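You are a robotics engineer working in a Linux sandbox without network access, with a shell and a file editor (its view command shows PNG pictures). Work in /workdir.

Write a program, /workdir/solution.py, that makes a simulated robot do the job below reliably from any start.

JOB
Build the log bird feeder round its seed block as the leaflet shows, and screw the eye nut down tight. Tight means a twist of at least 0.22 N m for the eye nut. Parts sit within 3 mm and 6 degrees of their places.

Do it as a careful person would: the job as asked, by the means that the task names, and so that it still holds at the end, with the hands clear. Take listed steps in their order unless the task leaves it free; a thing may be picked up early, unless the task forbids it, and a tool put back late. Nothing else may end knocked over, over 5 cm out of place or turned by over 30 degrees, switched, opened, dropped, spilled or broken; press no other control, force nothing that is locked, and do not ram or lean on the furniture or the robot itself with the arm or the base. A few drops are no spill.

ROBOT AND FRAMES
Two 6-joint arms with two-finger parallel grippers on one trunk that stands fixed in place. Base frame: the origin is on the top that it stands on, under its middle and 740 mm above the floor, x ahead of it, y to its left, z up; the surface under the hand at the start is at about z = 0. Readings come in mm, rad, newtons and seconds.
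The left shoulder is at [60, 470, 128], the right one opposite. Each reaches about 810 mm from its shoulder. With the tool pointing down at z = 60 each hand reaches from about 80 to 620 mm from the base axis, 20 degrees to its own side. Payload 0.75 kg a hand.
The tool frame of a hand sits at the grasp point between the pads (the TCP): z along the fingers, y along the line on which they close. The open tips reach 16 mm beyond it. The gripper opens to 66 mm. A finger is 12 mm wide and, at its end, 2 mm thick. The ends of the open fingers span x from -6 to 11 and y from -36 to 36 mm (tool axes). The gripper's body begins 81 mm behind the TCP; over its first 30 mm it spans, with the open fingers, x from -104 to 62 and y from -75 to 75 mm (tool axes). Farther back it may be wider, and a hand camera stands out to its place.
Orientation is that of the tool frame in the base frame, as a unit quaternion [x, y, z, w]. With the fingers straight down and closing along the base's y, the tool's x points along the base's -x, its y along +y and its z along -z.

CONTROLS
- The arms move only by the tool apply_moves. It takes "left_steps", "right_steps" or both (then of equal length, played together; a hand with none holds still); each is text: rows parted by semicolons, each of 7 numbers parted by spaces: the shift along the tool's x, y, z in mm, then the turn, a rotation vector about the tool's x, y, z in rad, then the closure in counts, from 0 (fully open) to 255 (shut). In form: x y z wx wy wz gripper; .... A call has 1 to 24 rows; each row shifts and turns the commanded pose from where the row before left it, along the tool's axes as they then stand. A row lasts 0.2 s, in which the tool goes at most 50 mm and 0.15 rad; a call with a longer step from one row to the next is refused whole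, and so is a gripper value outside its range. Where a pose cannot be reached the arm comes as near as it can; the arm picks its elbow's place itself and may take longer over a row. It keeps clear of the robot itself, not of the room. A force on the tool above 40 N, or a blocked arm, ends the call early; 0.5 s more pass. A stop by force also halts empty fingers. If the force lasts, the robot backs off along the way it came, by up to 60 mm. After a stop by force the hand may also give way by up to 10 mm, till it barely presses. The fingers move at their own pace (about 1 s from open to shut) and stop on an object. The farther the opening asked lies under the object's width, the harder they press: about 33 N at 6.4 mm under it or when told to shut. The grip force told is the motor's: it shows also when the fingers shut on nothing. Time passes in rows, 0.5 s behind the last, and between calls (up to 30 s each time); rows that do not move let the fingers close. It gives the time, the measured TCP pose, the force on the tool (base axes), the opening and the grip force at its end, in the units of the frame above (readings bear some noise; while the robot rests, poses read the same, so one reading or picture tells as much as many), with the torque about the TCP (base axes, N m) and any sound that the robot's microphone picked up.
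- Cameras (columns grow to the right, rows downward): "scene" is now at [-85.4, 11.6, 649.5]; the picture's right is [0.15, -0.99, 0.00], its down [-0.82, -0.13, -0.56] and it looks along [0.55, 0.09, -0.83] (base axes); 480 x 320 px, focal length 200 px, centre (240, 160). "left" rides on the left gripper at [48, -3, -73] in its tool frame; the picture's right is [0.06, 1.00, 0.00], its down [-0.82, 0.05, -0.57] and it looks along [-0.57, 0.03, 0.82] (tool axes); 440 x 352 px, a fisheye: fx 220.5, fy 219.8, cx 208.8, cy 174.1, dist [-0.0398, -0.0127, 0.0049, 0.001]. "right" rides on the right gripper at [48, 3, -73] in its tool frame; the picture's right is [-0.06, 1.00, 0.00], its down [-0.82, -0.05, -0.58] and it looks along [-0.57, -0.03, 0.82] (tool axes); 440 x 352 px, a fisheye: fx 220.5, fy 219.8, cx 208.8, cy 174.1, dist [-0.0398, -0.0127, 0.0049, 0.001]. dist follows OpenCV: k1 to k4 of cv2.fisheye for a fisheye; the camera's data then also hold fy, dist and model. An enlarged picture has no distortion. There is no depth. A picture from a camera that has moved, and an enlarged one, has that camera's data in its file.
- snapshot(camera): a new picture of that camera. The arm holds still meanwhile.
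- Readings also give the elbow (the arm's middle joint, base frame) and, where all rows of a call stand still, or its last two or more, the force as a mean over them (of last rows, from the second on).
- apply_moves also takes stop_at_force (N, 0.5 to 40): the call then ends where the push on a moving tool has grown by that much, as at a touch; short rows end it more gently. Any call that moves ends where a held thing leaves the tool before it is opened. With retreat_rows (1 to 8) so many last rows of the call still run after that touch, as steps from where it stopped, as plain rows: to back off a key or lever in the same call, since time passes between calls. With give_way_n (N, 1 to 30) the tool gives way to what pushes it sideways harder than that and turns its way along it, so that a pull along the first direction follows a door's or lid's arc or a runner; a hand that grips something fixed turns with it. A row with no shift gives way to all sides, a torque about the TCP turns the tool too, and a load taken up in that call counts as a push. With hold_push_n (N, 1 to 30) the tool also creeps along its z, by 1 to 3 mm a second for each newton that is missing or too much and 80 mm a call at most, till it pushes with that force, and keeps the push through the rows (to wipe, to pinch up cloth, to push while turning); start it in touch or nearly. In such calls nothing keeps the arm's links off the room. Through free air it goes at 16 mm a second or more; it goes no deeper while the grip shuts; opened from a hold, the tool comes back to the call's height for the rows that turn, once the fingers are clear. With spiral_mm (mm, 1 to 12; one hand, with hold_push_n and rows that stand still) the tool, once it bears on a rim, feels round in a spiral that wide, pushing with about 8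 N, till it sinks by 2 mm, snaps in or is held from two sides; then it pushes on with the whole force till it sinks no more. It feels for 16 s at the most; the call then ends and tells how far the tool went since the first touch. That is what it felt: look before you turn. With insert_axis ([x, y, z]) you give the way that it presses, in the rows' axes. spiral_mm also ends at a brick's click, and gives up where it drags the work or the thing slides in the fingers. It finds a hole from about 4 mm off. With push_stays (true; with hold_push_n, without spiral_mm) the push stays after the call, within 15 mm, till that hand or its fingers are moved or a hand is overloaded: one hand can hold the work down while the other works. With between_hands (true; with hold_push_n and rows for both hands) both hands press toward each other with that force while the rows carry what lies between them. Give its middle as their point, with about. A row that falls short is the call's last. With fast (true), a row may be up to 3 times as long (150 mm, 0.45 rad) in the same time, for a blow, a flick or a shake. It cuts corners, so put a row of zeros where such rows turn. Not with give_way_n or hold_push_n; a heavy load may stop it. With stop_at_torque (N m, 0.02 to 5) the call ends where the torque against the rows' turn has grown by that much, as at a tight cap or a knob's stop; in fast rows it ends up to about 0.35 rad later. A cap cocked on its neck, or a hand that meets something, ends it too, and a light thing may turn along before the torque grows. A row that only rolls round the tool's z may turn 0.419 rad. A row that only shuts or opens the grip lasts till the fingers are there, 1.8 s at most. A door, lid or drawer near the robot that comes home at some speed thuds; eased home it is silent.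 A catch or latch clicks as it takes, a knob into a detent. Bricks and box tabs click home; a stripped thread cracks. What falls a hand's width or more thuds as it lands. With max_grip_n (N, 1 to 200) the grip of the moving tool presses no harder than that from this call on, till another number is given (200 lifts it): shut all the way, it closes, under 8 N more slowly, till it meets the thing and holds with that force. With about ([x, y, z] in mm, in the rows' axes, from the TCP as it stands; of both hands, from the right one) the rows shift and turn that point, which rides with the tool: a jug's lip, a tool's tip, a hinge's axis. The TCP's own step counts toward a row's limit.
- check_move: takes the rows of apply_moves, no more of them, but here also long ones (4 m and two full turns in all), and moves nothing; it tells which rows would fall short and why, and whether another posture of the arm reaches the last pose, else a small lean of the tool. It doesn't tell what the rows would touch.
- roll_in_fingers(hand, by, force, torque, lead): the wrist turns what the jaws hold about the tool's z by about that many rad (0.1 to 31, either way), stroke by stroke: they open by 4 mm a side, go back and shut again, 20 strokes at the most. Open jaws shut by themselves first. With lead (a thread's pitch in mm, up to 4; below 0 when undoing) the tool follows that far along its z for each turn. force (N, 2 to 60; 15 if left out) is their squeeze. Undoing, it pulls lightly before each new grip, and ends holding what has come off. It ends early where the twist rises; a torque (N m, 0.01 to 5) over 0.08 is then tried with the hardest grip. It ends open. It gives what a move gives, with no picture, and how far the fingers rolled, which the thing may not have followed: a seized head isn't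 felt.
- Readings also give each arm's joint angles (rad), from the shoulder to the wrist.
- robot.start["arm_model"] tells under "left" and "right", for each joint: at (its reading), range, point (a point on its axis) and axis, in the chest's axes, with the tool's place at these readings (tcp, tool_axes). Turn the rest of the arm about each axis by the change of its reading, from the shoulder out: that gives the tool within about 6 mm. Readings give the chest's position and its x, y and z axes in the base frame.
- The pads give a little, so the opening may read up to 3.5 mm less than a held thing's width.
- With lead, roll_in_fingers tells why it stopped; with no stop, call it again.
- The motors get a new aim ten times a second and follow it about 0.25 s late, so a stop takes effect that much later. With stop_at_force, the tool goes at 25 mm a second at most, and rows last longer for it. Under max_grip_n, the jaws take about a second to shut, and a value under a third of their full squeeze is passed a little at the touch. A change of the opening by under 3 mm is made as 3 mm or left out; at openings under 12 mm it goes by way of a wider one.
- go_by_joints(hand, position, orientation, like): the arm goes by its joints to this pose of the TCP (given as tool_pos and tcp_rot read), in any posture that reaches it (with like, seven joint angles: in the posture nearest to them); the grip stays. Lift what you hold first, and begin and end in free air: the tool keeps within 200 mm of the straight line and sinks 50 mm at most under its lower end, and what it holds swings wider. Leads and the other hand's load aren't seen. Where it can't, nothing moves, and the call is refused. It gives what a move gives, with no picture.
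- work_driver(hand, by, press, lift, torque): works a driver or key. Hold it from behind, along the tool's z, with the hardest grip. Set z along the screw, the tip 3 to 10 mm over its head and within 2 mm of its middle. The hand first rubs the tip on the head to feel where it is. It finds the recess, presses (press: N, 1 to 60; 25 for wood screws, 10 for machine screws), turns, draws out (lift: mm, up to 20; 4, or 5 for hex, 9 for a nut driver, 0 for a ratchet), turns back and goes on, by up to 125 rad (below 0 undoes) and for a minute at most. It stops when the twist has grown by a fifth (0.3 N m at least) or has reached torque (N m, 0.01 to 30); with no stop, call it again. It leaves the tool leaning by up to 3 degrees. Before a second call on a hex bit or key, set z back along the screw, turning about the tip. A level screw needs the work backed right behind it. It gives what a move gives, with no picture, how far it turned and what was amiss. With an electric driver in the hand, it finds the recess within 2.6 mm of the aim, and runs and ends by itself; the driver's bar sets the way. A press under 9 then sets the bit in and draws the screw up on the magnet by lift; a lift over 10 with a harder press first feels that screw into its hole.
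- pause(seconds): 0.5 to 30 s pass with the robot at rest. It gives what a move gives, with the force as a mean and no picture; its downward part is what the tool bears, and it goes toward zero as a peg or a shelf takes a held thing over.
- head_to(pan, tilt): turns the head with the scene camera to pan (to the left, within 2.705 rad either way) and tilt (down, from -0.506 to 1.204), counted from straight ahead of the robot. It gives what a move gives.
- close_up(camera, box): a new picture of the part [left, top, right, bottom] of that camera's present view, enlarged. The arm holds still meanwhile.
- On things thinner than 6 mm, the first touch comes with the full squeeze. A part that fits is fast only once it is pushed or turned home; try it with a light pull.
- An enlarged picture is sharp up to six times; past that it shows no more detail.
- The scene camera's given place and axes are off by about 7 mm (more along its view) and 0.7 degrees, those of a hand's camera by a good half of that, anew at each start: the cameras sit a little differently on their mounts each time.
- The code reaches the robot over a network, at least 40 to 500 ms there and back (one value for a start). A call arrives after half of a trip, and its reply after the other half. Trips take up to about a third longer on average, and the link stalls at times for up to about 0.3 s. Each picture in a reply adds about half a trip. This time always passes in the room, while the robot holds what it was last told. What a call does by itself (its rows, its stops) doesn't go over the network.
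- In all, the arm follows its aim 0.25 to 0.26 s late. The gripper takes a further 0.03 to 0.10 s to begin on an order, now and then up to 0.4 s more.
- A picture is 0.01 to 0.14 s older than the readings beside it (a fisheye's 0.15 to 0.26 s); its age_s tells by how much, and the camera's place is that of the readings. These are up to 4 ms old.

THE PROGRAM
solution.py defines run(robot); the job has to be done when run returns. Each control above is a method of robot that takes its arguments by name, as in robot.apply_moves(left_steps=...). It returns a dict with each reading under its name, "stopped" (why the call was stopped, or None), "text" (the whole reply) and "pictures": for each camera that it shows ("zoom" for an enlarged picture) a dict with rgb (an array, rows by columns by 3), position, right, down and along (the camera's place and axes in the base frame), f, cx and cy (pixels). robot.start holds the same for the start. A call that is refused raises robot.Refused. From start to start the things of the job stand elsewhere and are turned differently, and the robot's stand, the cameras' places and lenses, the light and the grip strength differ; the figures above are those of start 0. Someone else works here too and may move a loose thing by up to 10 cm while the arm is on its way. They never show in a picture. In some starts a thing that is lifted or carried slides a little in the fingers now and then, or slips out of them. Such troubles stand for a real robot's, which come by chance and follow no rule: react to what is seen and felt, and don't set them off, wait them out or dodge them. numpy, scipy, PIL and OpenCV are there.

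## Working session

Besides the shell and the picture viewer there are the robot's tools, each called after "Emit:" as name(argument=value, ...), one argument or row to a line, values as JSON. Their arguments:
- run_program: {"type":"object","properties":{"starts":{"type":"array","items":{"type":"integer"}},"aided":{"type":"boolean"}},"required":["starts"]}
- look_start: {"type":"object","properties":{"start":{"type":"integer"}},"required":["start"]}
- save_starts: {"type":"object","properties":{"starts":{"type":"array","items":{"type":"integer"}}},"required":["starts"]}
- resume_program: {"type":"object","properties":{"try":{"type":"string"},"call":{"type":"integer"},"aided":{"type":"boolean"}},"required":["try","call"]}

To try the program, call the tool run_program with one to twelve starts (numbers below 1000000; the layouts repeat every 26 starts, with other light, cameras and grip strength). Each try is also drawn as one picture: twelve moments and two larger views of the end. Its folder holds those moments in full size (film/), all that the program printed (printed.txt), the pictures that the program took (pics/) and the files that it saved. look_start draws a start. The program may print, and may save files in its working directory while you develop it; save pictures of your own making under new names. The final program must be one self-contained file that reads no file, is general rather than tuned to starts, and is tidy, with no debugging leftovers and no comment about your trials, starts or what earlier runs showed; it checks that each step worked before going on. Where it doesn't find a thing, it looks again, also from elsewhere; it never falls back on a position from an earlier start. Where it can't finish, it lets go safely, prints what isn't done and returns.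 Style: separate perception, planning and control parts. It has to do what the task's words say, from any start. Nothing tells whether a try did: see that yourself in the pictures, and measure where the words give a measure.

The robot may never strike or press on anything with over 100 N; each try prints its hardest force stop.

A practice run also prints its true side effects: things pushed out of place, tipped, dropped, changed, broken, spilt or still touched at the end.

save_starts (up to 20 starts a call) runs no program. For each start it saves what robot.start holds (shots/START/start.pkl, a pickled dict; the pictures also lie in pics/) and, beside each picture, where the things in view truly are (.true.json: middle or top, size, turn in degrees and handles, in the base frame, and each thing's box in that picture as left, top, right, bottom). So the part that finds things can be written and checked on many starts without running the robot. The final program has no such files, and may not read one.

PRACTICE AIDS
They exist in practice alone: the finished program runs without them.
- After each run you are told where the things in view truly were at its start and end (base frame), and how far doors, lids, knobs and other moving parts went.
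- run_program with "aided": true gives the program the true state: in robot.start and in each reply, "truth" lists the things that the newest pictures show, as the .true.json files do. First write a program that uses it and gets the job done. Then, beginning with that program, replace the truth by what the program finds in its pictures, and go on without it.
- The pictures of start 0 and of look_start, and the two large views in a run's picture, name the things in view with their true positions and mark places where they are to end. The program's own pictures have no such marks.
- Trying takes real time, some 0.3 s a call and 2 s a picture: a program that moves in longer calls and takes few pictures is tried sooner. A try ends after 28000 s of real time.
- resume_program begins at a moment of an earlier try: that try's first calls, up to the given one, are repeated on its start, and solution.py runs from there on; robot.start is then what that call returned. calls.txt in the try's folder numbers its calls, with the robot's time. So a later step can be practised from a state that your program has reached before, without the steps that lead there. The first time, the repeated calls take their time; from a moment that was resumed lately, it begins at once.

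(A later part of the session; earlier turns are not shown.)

View /workdir/m.png

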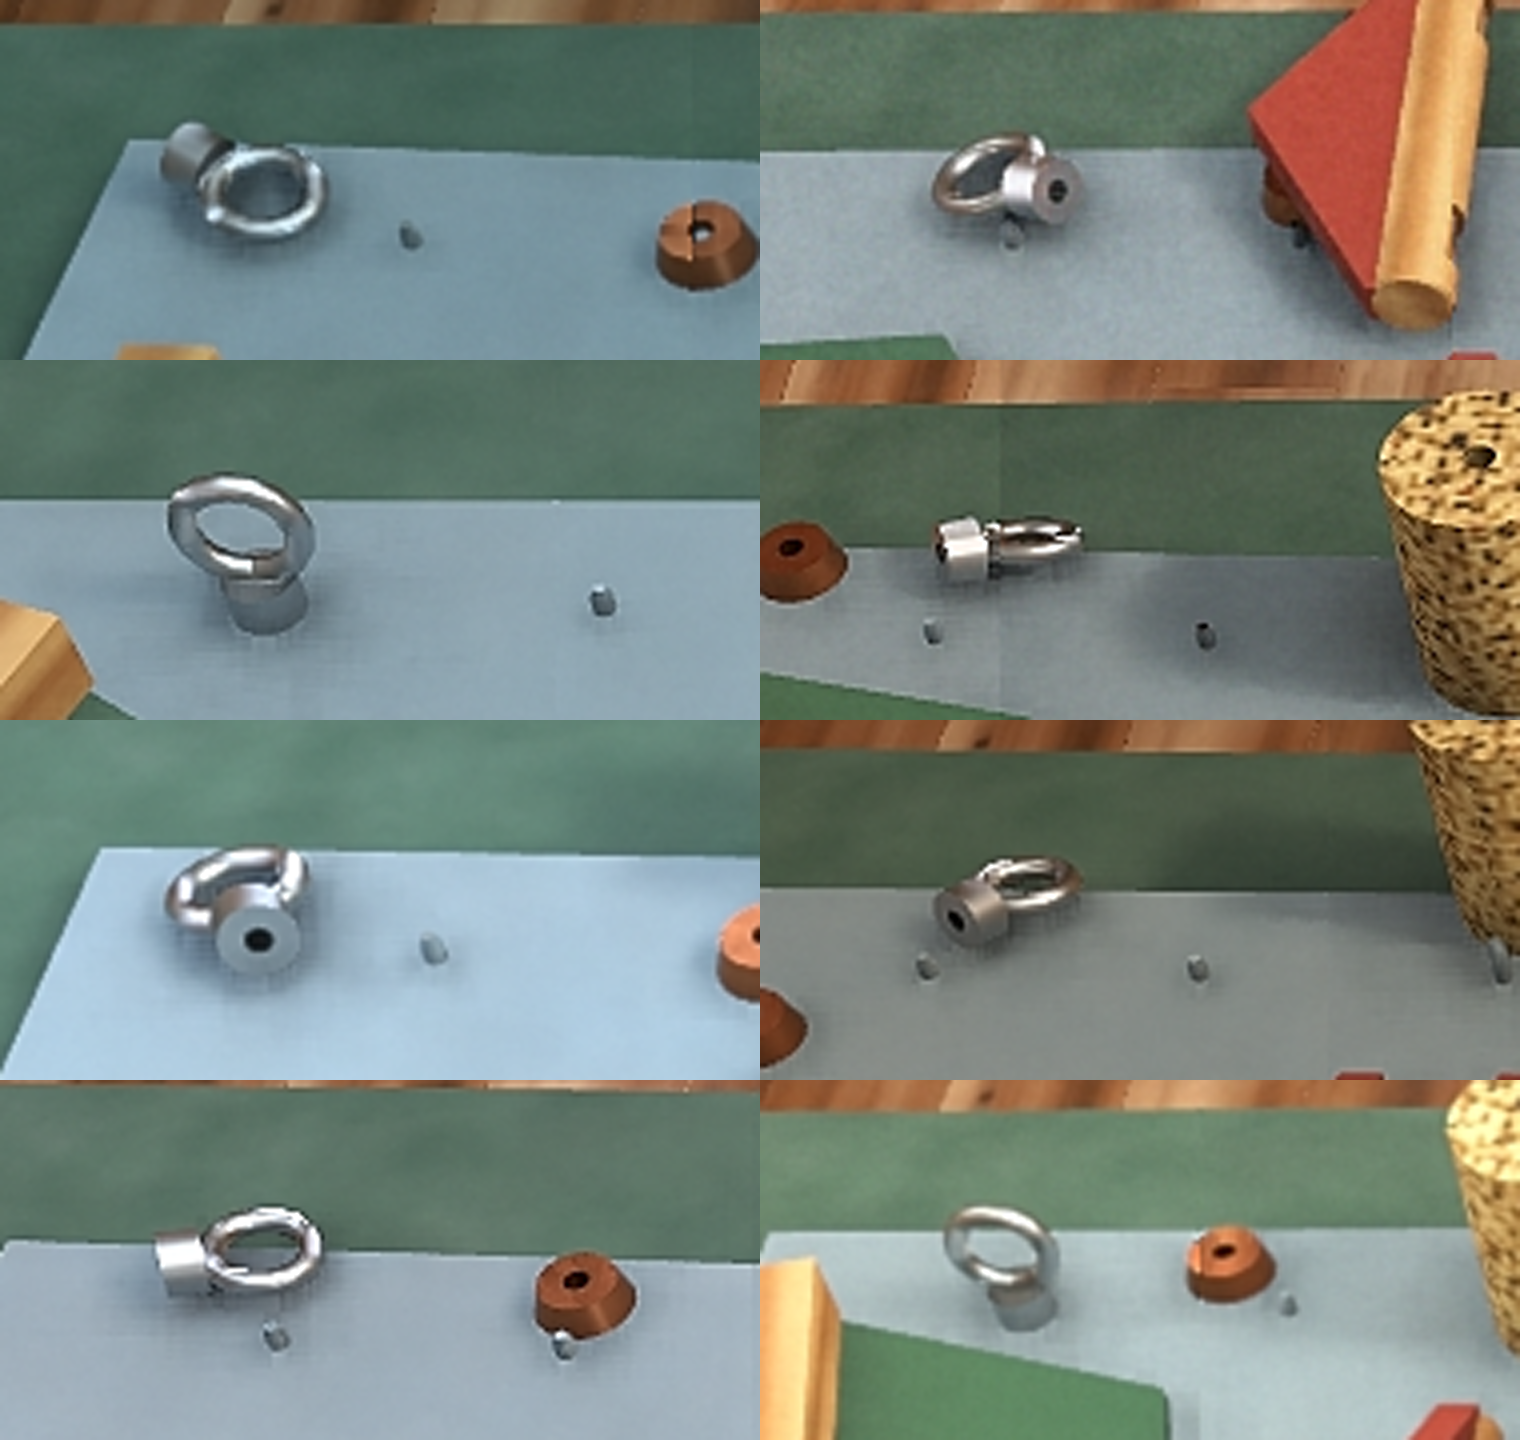

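```bash
cd /workdir && ls && wc -l src/*.py && cat src/a_geometry.py
```

```text
build.py
dev.py
dimfit.py
exp
groups.pkl
groups2.pkl
groups3.pkl
kin.py
layouts.py
m.png
m0.png
m1.png
m2.png
mont.py
pics
recs.pkl
runs
shots
solution.py
src
start0
summ.py
t1.py
t10.py
t11.py
t12.py
t13.py
t2.py
t3.py
t4.py
t5.py
t6.py
t7.py
t8.py
t9.py
  260 src/a_geometry.py
  156 src/b_shapes.py
  102 src/b_tkinds.py
  315 src/c_vision.py
   69 src/f_kinematics.py
  155 src/g_planning.py
 1057 total
"""Build the log bird feeder round its seed block and screw the eye nut tight.

The file has five parts: geometry and part shapes, perception (fitting the shapes to
pictures), planning (grasps, reach, free paths), control (moving the arms) and the job.
Lengths are in mm; a pose is a 4 x 4 matrix.
"""
import itertools

import cv2
import numpy as np
from scipy.ndimage import map_coordinates
from scipy.spatial import ConvexHull, cKDTree
from scipy.spatial.transform import Rotation

# ======================================================================================
# Geometry
# ======================================================================================

X, Y, Z = np.eye(3)
DEG = np.pi / 180


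def unit(v):
    v = np.asarray(v, float)
    return v / np.maximum(np.linalg.norm(v, axis=-1, keepdims=True), 1e-12)


def rotation(vector):
    return cv2.Rodrigues(np.asarray(vector, float))[0]


def rotvec(matrix):
    return Rotation.from_matrix(matrix[:3, :3]).as_rotvec()


def pose(position=(0, 0, 0), axes=None):
    out = np.eye(4)
    out[:3, 3] = position
    if axes is not None:
        out[:3, :3] = axes
    return out


def shift(x=0.0, y=0.0, z=0.0):
    return pose((x, y, z))


def turn(axis, degrees):
    return pose(axes=rotation(np.asarray(axis, float) * degrees * DEG))


def inverse(p):
    return np.linalg.inv(p)


def carry(p, points):
    """The points, given in the frame of pose p (or of each of several), in the parent frame."""
    origin = p[:3, 3] if p.ndim == 2 else p[..., None, :3, 3]
    return np.asarray(points, float) @ np.swapaxes(p[..., :3, :3], -1, -2) + origin


def nudge(p, twist):
    """Pose p shifted by twist[:3] and turned by twist[3:] about its own origin."""
    return pose(p[:3, 3] + twist[:3], rotation(twist[3:]) @ p[:3, :3])


def offset(p, origin):
    """The twist that nudges pose origin onto pose p."""
    return np.concatenate([p[:3, 3] - origin[:3, 3], rotvec(p[:3, :3] @ origin[:3, :3].T)])


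def apart(p, q):
    """Distance in mm and angle in degrees between two poses."""
    twist = offset(p, q)
    return np.linalg.norm(twist[:3]), np.linalg.norm(twist[3:]) / DEG


def line(start, end, step=5.0):
    """Poses evenly spread from start to end, about so many mm (or half as many degrees) apart."""
    distance, angle = apart(end, start)
    count = int(max(distance, 2 * angle) / step) + 2
    return np.array([nudge(start, share * offset(end, start)) for share in np.linspace(0, 1, count)])


def axes_from(z, x):
    """Right-handed axes with the given z, and their x as near as can be to the given one."""
    z = unit(z)
    x = unit(np.asarray(x, float) - z * np.dot(x, z))
    return np.column_stack([x, np.cross(z, x), z])


def tilt_of(direction):
    """The angle in degrees between a direction and straight up."""
    return np.arccos(np.clip(unit(direction)[2], -1, 1)) / DEG


def heading(direction):
    return np.arctan2(direction[1], direction[0]) / DEG


def wrapped(degrees, period=360.0):
    return (degrees + period / 2) % period - period / 2


class Solid:
    """A convex piece of one material: the hull of some corner points."""

    def __init__(self, corners, material):
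        hull = ConvexHull(corners)
        self.material = material
        self.corners = hull.points[hull.vertices]
        self.triangles = hull.points[hull.simplices]
        self.triangle_normals = hull.equations[:, :3]
        _, first = np.unique(np.round(hull.equations, 4) + 0.0, axis=0, return_index=True)
        self.planes = hull.equations[first]
        self.low, self.high = hull.min_bound, hull.max_bound
        self.edges = []
        for a, others in enumerate(hull.neighbors):
            for k, b in enumerate(others):
                normals = hull.equations[[a, b], :3]
                if a < b and normals[0] @ normals[1] < 0.9999:
                    self.edges.append((*hull.points[np.delete(hull.simplices[a], k)], *normals))

    def depth(self, points):
        """How far the points lie inside (negative outside)."""
        return -(points @ self.planes[:, :3].T + self.planes[:, 3]).max(axis=1)

    def entry(self, eye, rays):
        """For each ray from the eye, the multiple of it at which it enters (inf: it misses)."""
        gap = -(self.planes[:, :3] @ eye + self.planes[:, 3])
        rate = rays @ self.planes[:, :3].T
        rate[np.abs(rate) < 1e-9] = 1e-9
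        reach = gap / rate
        enter = np.where(rate < 0, reach, 0).max(axis=1)
        leave = np.where(rate > 0, reach, np.inf).min(axis=1)
        return np.where(enter < leave, enter, np.inf)


class Shape:
    """A union of solids, sampled for its visible edges and for its skin."""

    def __init__(self, solids, marks=(), step=3.0, creases=True):
        self.solids = solids
        self.corners = np.vstack([s.corners for s in solids])
        self.low, self.high = self.corners.min(axis=0), self.corners.max(axis=0)
        self._sample_edges(marks, step)
        self._sample_skin(step)
        self.sharp &= creases

    def _covered(self, points, own):
        inside = np.zeros(len(points), bool)
        for solid in self.solids:
            if solid is not own:
                inside |= solid.depth(points) > 0
        return inside

    def _sample_edges(self, marks, step):
        """Each sample: point, tangent, the two face normals, its length and its material."""
        blocks = []
        for solid in [*self.solids, None]:
            rows = []
            for a, b, n1, n2 in (solid.edges if solid else marks):
                length = np.linalg.norm(b - a)
                count = max(1, int(round(length / step)))
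                for t in (np.arange(count) + 0.5) / count:
                    rows.append([*(a + t * (b - a)), *unit(b - a), *n1, *n2, length / count,
                                 solid.material if solid else ANY])
            if rows:
                rows = np.array(rows)
                point, n1, n2 = rows[:, 0:3], rows[:, 6:9], rows[:, 9:12]
                if solid:
                    rows = rows[~self._covered(point + 0.3 * n1 - 0.1 * n2, solid)
                                & ~self._covered(point + 0.3 * n2 - 0.1 * n1, solid)]
                blocks.append(rows)
        rows = np.vstack(blocks)
        self.points, self.tangents = rows[:, 0:3], rows[:, 3:6]
        self.normals = rows[:, 6:9], rows[:, 9:12]
        self.lengths, self.materials = rows[:, 12], rows[:, 13].astype(int)
        self.sharp = (np.sum(rows[:, 6:9] * rows[:, 9:12], axis=1) < 0.8) | (self.materials == ANY)

    def _sample_skin(self, step):
        random = np.random.default_rng(0)
        blocks = []
        for solid in self.solids:
            a, b, c = solid.triangles.transpose(1, 0, 2)
            area = np.linalg.norm(np.cross(b - a, c - a), axis=1) / 2
            pick = random.choice(len(area), int(4 * area.sum() / step ** 2) + 8, p=area / area.sum())
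            points = np.einsum('nk,nkj->nj', random.dirichlet([1, 1, 1], len(pick)), solid.triangles[pick])
            normals = solid.triangle_normals[pick]
            rows = np.column_stack([points, normals, np.full(len(pick), solid.material)])
            blocks.append(rows[~self._covered(points + 0.3 * normals, solid)])
        rows = np.vstack(blocks)
        rows = rows[np.sort(np.unique(np.floor(rows[:, :3] / step), axis=0, return_index=True)[1])]
        rows = random.permutation(rows)
        self.skin, self.skin_normals, self.skin_materials = rows[:, :3], rows[:, 3:6], rows[:, 6].astype(int)

    def distance(self, points):
        """A lower bound of how far the points lie outside."""
        return np.min([-solid.depth(points) for solid in self.solids], axis=0)

    def dots(self, spacing):
        """Points about so far apart that cover the surface, its edges included."""
        points = np.vstack([self.corners, self.points[self.sharp], self.skin])
        tree, open_ = cKDTree(points), np.ones(len(points), bool)
        chosen = []
        for k in range(len(points)):
            if open_[k]:
                chosen.append(k)
                open_[tree.query_ball_point(points[k], 0.8 * spacing)] = False
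        return points[chosen]

    def outline(self, eye):
        """Indices of the edge samples that face the eye, and which of them are silhouette."""
        toward = eye - self.points
        front = [np.sum(toward * n, axis=1) > 0 for n in self.normals]
        rim = front[0] != front[1]
        index = np.flatnonzero(rim | (self.sharp & front[0]))
        return index, rim[index]

    def entry(self, eye, rays):
        """The multiple of each ray at which it first meets the shape, and the material there."""
        nearest = np.full(len(rays), np.inf)
        material = np.full(len(rays), ANY)
        safe = np.where(np.abs(rays) < 1e-9, 1e-9, rays)

        def through_box(box, among):
            a, b = (box.low - eye) / safe[among], (box.high - eye) / safe[among]
            leave = np.maximum(a, b).min(axis=1)
            return among[(np.minimum(a, b).max(axis=1) <= leave) & (leave > 0)]

        near = through_box(self, np.arange(len(rays)))
        for solid in self.solids if len(near) else ():
            index = through_box(solid, near)
            if len(index):
                reach = solid.entry(eye, rays[index])
                closer = reach < nearest[index]
                nearest[index[closer]], material[index[closer]] = reach[closer], solid.material
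        return nearest, material


def block(low, high):
    return np.array(list(itertools.product(*zip(low, high))), float)


def circle(radius, count=32):
    angle = (np.arange(count) + 0.5) * 2 * np.pi / count
    return radius * np.column_stack([np.cos(angle), np.sin(angle)])


def extrude(section, axis, start, end):
    """Corners of a prism: a 2-D section in the other two axes, drawn along one axis."""
    return np.vstack([np.insert(np.asarray(section, float), axis, at, axis=1) for at in (start, end)])


def rim_marks(radius, height, facing):
    """The rim of a round hole in a level face, as edges."""
    ring = np.insert(circle(radius, 20), 2, height, axis=1)
    return [(a, b, facing * Z, facing * Z) for a, b in zip(ring, np.roll(ring, 1, axis=0))]
```

```bash
cd /workdir && cat src/b_shapes.py src/b_tkinds.py
```

```text
# ======================================================================================
# The shapes of the parts
# ======================================================================================

WOOD, BOARD, RED, COPPER, SEED, ROOFING, STEEL, TRAY, MAT, PAPER, BLACK, ANY = range(12)

DIM = dict(log_r=11.0, log_half=67.4, notch_at=45.0, notch_half=10.5, flat=7.8,
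           floor_half=85.0, floor_top=14.0, sill_z=19.0, rod_r=2.9, rod_top=205.7, thread_z=186.0,
           seed_r=27.0, seed_half=37.5, seed_bore=4.4,
           gable_t=6.0, gable_half=67.4, gable_eave=11.2, gable_top=50.0,
           ridge_w=11.0, ridge_half=80.0, ridge_h=21.0, roof_half=78.2, roof_w=88.0, roof_drop=72.0, roof_t=6.2,
           roof_z=21.9, roof_hole=4.4,
           collar_r0=14.0, collar_r1=11.0, collar_h=9.0, collar_bore=3.75,
           boss_r=9.0, boss_h=11.0, ring_r=13.3, ring_t=3.5, ring_z=26.0,
           tray_top=10.5, rail_top=17.8, rack_x=115.0, rack_y=150.0, rack_rail_x=105.5, rail_half=9.5,
           tray_x=125.0, tray_y=150.0, tray_rail_x=-45.0, tray_rail_y=-110.0, tray_rail_half=39.5,
           leaf_half=210.0, leaf_back=95.0, leaf_top=265.0, leaf_t=4.0,
           tip_z=16.0, tip_a=-1.7, tip_b=8.4, tip_t=1.55, fa=-17.4, fb=17.4, fi=4.35, fo=21.6)


def log_pieces(top_notches=True, lower=-np.inf):
    """Corner sets of a log along x, with a flat notch above and below near each end."""
    d = DIM
    whole = circle(d['log_r'])
    cut = []
    for a, b in zip(whole, np.roll(whole, -1, axis=0)):
        top = d['flat'] if top_notches else np.inf
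        if -d['flat'] <= a[1] <= top:
            cut.append(a)
        for level in (-d['flat'], top):
            if (a[1] - level) * (b[1] - level) < 0:
                cut.append(a + (b - a) * (level - a[1]) / (b[1] - a[1]))
    inner, outer = d['notch_at'] - d['notch_half'], d['notch_at'] + d['notch_half']
    stops = [-d['log_half'], -outer, -inner, inner, outer, d['log_half']]
    pieces = [extrude(cut if k % 2 else whole, 0, stops[k], stops[k + 1]) for k in range(5)]
    for piece in pieces:
        piece[:, 2] = np.maximum(piece[:, 2], lower)
    return pieces


def log_shape():
    return Shape([Solid(p, WOOD) for p in log_pieces()])


def gable_shape():
    d = DIM
    h = d['gable_half']
    board = extrude([(-h, 0), (h, 0), (h, d['gable_eave']), (0, d['gable_top']), (-h, d['gable_eave'])],
                    1, -d['gable_t'], d['gable_t'])
    return Shape([Solid(p, WOOD) for p in log_pieces(top_notches=False)] + [Solid(board, RED)])


def floor_shape():
    d = DIM
    h = d['floor_half']
    solids = [Solid(block((-h, -h, 0), (h, h, d['floor_top'])), BOARD),
              Solid(extrude(circle(d['rod_r'], 16), 2, d['floor_top'], d['rod_top']), STEEL)]
    for side in (-1, 1):
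        solids += [Solid(p + (0, side * d['notch_at'], d['sill_z']), WOOD)
                   for p in log_pieces(lower=d['floor_top'] - d['sill_z'] - 0.5)]
    return Shape(solids)


def seed_shape():
    d = DIM
    h = d['seed_half']
    return Shape([Solid(extrude(circle(d['seed_r'], 48), 2, -h, h), SEED)],
                 rim_marks(d['seed_bore'], h, 1) + rim_marks(d['seed_bore'], -h, -1))


def roof_shape():
    """The ridge runs along x; the origin is the middle of the hole in its top face."""
    d = DIM
    solids = [Solid(block((-d['ridge_half'], -d['ridge_w'], -d['ridge_h']), (d['ridge_half'], d['ridge_w'], 0)), WOOD)]
    inner = np.array([d['ridge_w'], -d['roof_z']])
    slope = unit(np.array([d['roof_w'], -d['roof_drop'] + 0.87 * d['roof_t']]) - inner)
    down = np.array([slope[1], -slope[0]]) * d['roof_t']
    outer = inner + slope * (d['roof_w'] - inner[0]) / slope[0]
    for side in (-1, 1):
        section = np.array([inner, outer, outer + down, inner + down]) * (side, 1)
        solids.append(Solid(extrude(section, 0, -d['roof_half'], d['roof_half']), ROOFING))
    return Shape(solids, rim_marks(d['roof_hole'], 0, 1))


def collar_shape():
    """The origin is the middle of the wide face."""
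    d = DIM
    cone = np.vstack([np.insert(circle(d['collar_r0']), 2, 0, axis=1),
                      np.insert(circle(d['collar_r1']), 2, d['collar_h'], axis=1)])
    return Shape([Solid(cone, COPPER)],
                 rim_marks(d['collar_bore'], d['collar_h'], 1) + rim_marks(d['collar_bore'], 0, -1), step=2.0)


def nut_shape():
    """The origin is the mouth of the thread; the ring stands in the x-z plane."""
    d = DIM
    solids = [Solid(extrude(circle(d['boss_r']), 2, 0, d['boss_h']), STEEL)]
    tube = np.insert(circle(d['ring_t'], 16), 2, 0, axis=1) + (d['ring_r'], 0, 0)
    cuts = [carry(shift(z=d['ring_z']) @ turn(Y, a), tube) for a in np.linspace(0, 360, 25)]
    solids += [Solid(np.vstack(pair), STEEL) for pair in zip(cuts, cuts[1:])]
    return Shape(solids, step=2.0)


def rack_shape():
    d = DIM
    solids = [Solid(block((-d['rack_x'], -d['rack_y'], 0), (d['rack_x'], d['rack_y'], d['tray_top'])), TRAY)]
    for y in (a + b * d['notch_at'] for a in (-76, 76) for b in (-1, 1)):
        solids.append(Solid(block((-d['rack_rail_x'], y - d['rail_half'], d['tray_top']),
                                  (d['rack_rail_x'], y + d['rail_half'], d['rail_top'])), TRAY))
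    return Shape(solids, step=4.0)


def tray_shape():
    d = DIM
    solids = [Solid(block((-d['tray_x'], -d['tray_y'], 0), (d['tray_x'], d['tray_y'], d['tray_top'])), TRAY)]
    y, h = d['tray_rail_y'], d['tray_rail_half']
    for x in (d['tray_rail_x'] + b * d['notch_at'] for b in (-1, 1)):
        solids.append(Solid(block((x - d['rail_half'], y - h, d['tray_top']), (x + d['rail_half'], y + h, d['rail_top'])), TRAY))
    return Shape(solids, step=4.0)


def leaflet_shape():
    """The sheet leans back from its foot line, which runs along y through the origin."""
    d = DIM
    section = [(0, 0), (-d['leaf_t'], 0), (-d['leaf_back'], d['leaf_top']), (-d['leaf_back'] - d['leaf_t'], d['leaf_top'] - 1)]
    return Shape([Solid(extrude(section, 1, -d['leaf_half'], d['leaf_half']), PAPER)], step=6.0)


def finger_sections(side):
    d = DIM
    rows = [(d['tip_z'], d['tip_a'], d['tip_b'], 0.0, d['tip_t']), (-29.0, d['fa'], d['fb'], d['fi'], d['fo']),
            (-41.0, -22.0, 29.0, 5.3, 26.0), (-56.0, -25.0, 30.0, 6.5, 28.0), (-77.0, -17.0, 22.0, 6.5, 28.0)]
    return [block((a, inner, z), (b, outer, z)) * (1, side, 1) for z, a, b, inner, outer in rows]


def fingertip_shape(side):
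    return Shape([Solid(np.vstack(finger_sections(side)[:2]), BLACK)], step=2.0, creases=False)


def finger_root_shape(side):
    sections = finger_sections(side)
    return Shape([Solid(np.vstack(pair), BLACK) for pair in zip(sections[1:], sections[2:])], step=6.0)


def palm_shape():
    boxes = [((-17, -76, -102), (23, 76, -77)), ((-35, -30, -142), (20, 30, -98)),
             ((-108, -24, -142), (-34, 24, -95)), ((-35, -35, -215), (35, 35, -140)),
             ((20, -9, -97), (62, 9, -74))]
    return Shape([Solid(block(*b), BLACK) for b in boxes], step=8.0)


def limb_shape():
    """The upper arm or the forearm, along z from the joint that carries it."""
    return Shape([Solid(extrude(circle(42, 8), 2, -20, 320), BLACK)], step=12.0)


# ======================================================================================
# The kinds of parts: where they belong, how they can lie, and how they can be held
# ======================================================================================

TIPS = {side: fingertip_shape(side) for side in (-1, 1)}
ROOTS = {side: finger_root_shape(side) for side in (-1, 1)}
PALM, LIMB = palm_shape(), limb_shape()
PAD_X = 3.3
FULL_OPENING = 66.0


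def grasp(point, pitch, flip, depth, yaw=0.0, roll=0.0):
    """A tool pose that closes along y on a point, leaning toward +x by pitch.

    The fingertips reach depth beyond the point. With flip 0 the camera is on the upper side.
    """
    return (shift(*point) @ turn(Z, yaw) @ turn(X, roll) @ turn(Y, 180 + pitch) @ turn(Z, flip)
            @ shift(x=-PAD_X, z=depth - DIM['tip_z']))


class Kind:
    """What all parts of one kind share.

    alike: the turns that leave the part looking the same; seated: those that its seat allows;
    grasps: rows of tool pose, width between the fingers and cost; squeeze: the grip force.
    """

    def __init__(self, name, shape, alike=(np.eye(4),), seated=None, grasps=(), squeeze=20.0):
        self.name, self.shape, self.squeeze = name, shape, squeeze
        self.alike = np.array(alike)
        self.seated = self.alike if seated is None else np.array(seated)
        self.tools, self.widths, self.costs = (np.array([row[k] for row in grasps]) for k in range(3))
        self.dots = shape.dots(np.clip(np.ptp(shape.corners, axis=0).max() / 14, 4, 10))


def spins(count):
    return [turn(Z, 360 * k / count) for k in range(count)]


def either_way_up(turns):
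    return turns + [t @ turn(X, 180) for t in turns]


def log_grasps():
    return [(grasp((along, 0, 0), pitch, flip, depth, roll=roll), 22.0,
             (along / 32) ** 2 + (roll / 25) ** 2 + (pitch / 50) ** 2 + (9 - depth) / 4)
            for along in (0, 12, 22, 30, 60) for pitch in (-30, -15, 0, 15, 25, 32, 39, 46, 54)
            for roll in (-50, -40, -30, -20, -10, 0, 10, 20, 30, 40, 50) for flip in (0, 180) for depth in (5, 8)]


def gable_grasps():
    return [(grasp((along, 0, 25 - 0.2 * along), pitch, flip, 7), 12.0, (along / 20) ** 2 + (pitch / 50) ** 2)
            for along in (0, 12, 24) for pitch in range(-60, 61, 6) for flip in (0, 180)]


def seed_grasps():
    return [(grasp((0, 0, height), pitch, flip, depth), 54.0, ((pitch - 60) / 30) ** 2 + (9 - depth) / 4 + height / 40)
            for height in (0, 12, 24) for pitch in range(42, 91, 6) for flip in (0, 180) for depth in (5, 9)]


def roof_grasps():
    return [(grasp((along, 0, -10), pitch, flip, 6), 22.0, (along / 25) ** 2 + (pitch / 60) ** 2)
            for along in (0, 12, 24, 40) for pitch in range(24, 85, 6) for flip in (0, 180)]


def collar_grasps():
    return [(grasp((0, 0, 7), pitch, flip, 3), 27.0, ((pitch - 30) / 20) ** 2)
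            for pitch in range(20, 56, 5) for flip in (0, 180)]


def nut_grasps():
    by_boss = [(grasp((0, 0, 6.5), pitch, flip, 3, yaw=yaw), 18.0, ((pitch - 55) / 30) ** 2)
               for yaw in (-90, 90) for pitch in range(42, 91, 6) for flip in (0, 180)]
    by_ring = [(grasp((0, 0, DIM['ring_z']), pitch, flip, 12), 7.0, ((pitch - 30) / 30) ** 2)
               for pitch in range(20, 56, 5) for flip in (0, 180)]
    return by_boss + by_ring


FLOOR = Kind('floor', floor_shape(), spins(2))
RACK = Kind('log rack', rack_shape(), spins(2))
PARTS_TRAY = Kind('tray', tray_shape())
LEAFLET = Kind('leaflet', leaflet_shape())
SEED_BLOCK = Kind('seed block', seed_shape(), either_way_up(spins(36)), grasps=seed_grasps(), squeeze=12.0)
LOG = Kind('log', log_shape(), either_way_up(spins(2)), grasps=log_grasps())
GABLE = Kind('gable', gable_shape(), spins(2), grasps=gable_grasps())
ROOF = Kind('roof', roof_shape(), spins(2), grasps=roof_grasps(), squeeze=30.0)
COLLAR = Kind('collar', collar_shape(), spins(36), grasps=collar_grasps(), squeeze=10.0)
NUT = Kind('eye nut', nut_shape(), spins(2), seated=spins(36), grasps=nut_grasps())


def assembly():
    """The leaflet's steps: each a kind of part and its seats in the floor's frame."""
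    d = DIM
    steps = [(SEED_BLOCK, [shift(z=d['floor_top'] + d['seed_half'])])]
    for layer in range(1, 7):
        height = d['sill_z'] + 2 * d['flat'] * layer
        seats = [turn(Z, 90 * (layer % 2)) @ shift(0, side * d['notch_at'], height) for side in (-1, 1)]
        steps.append((LOG if layer < 6 else GABLE, seats))
    ridge = height + d['gable_top'] + 22.7
    return steps + [(ROOF, [shift(z=ridge) @ turn(Z, 90)]), (COLLAR, [shift(z=ridge)]), (NUT, [shift(z=d['rod_top'])])]
```

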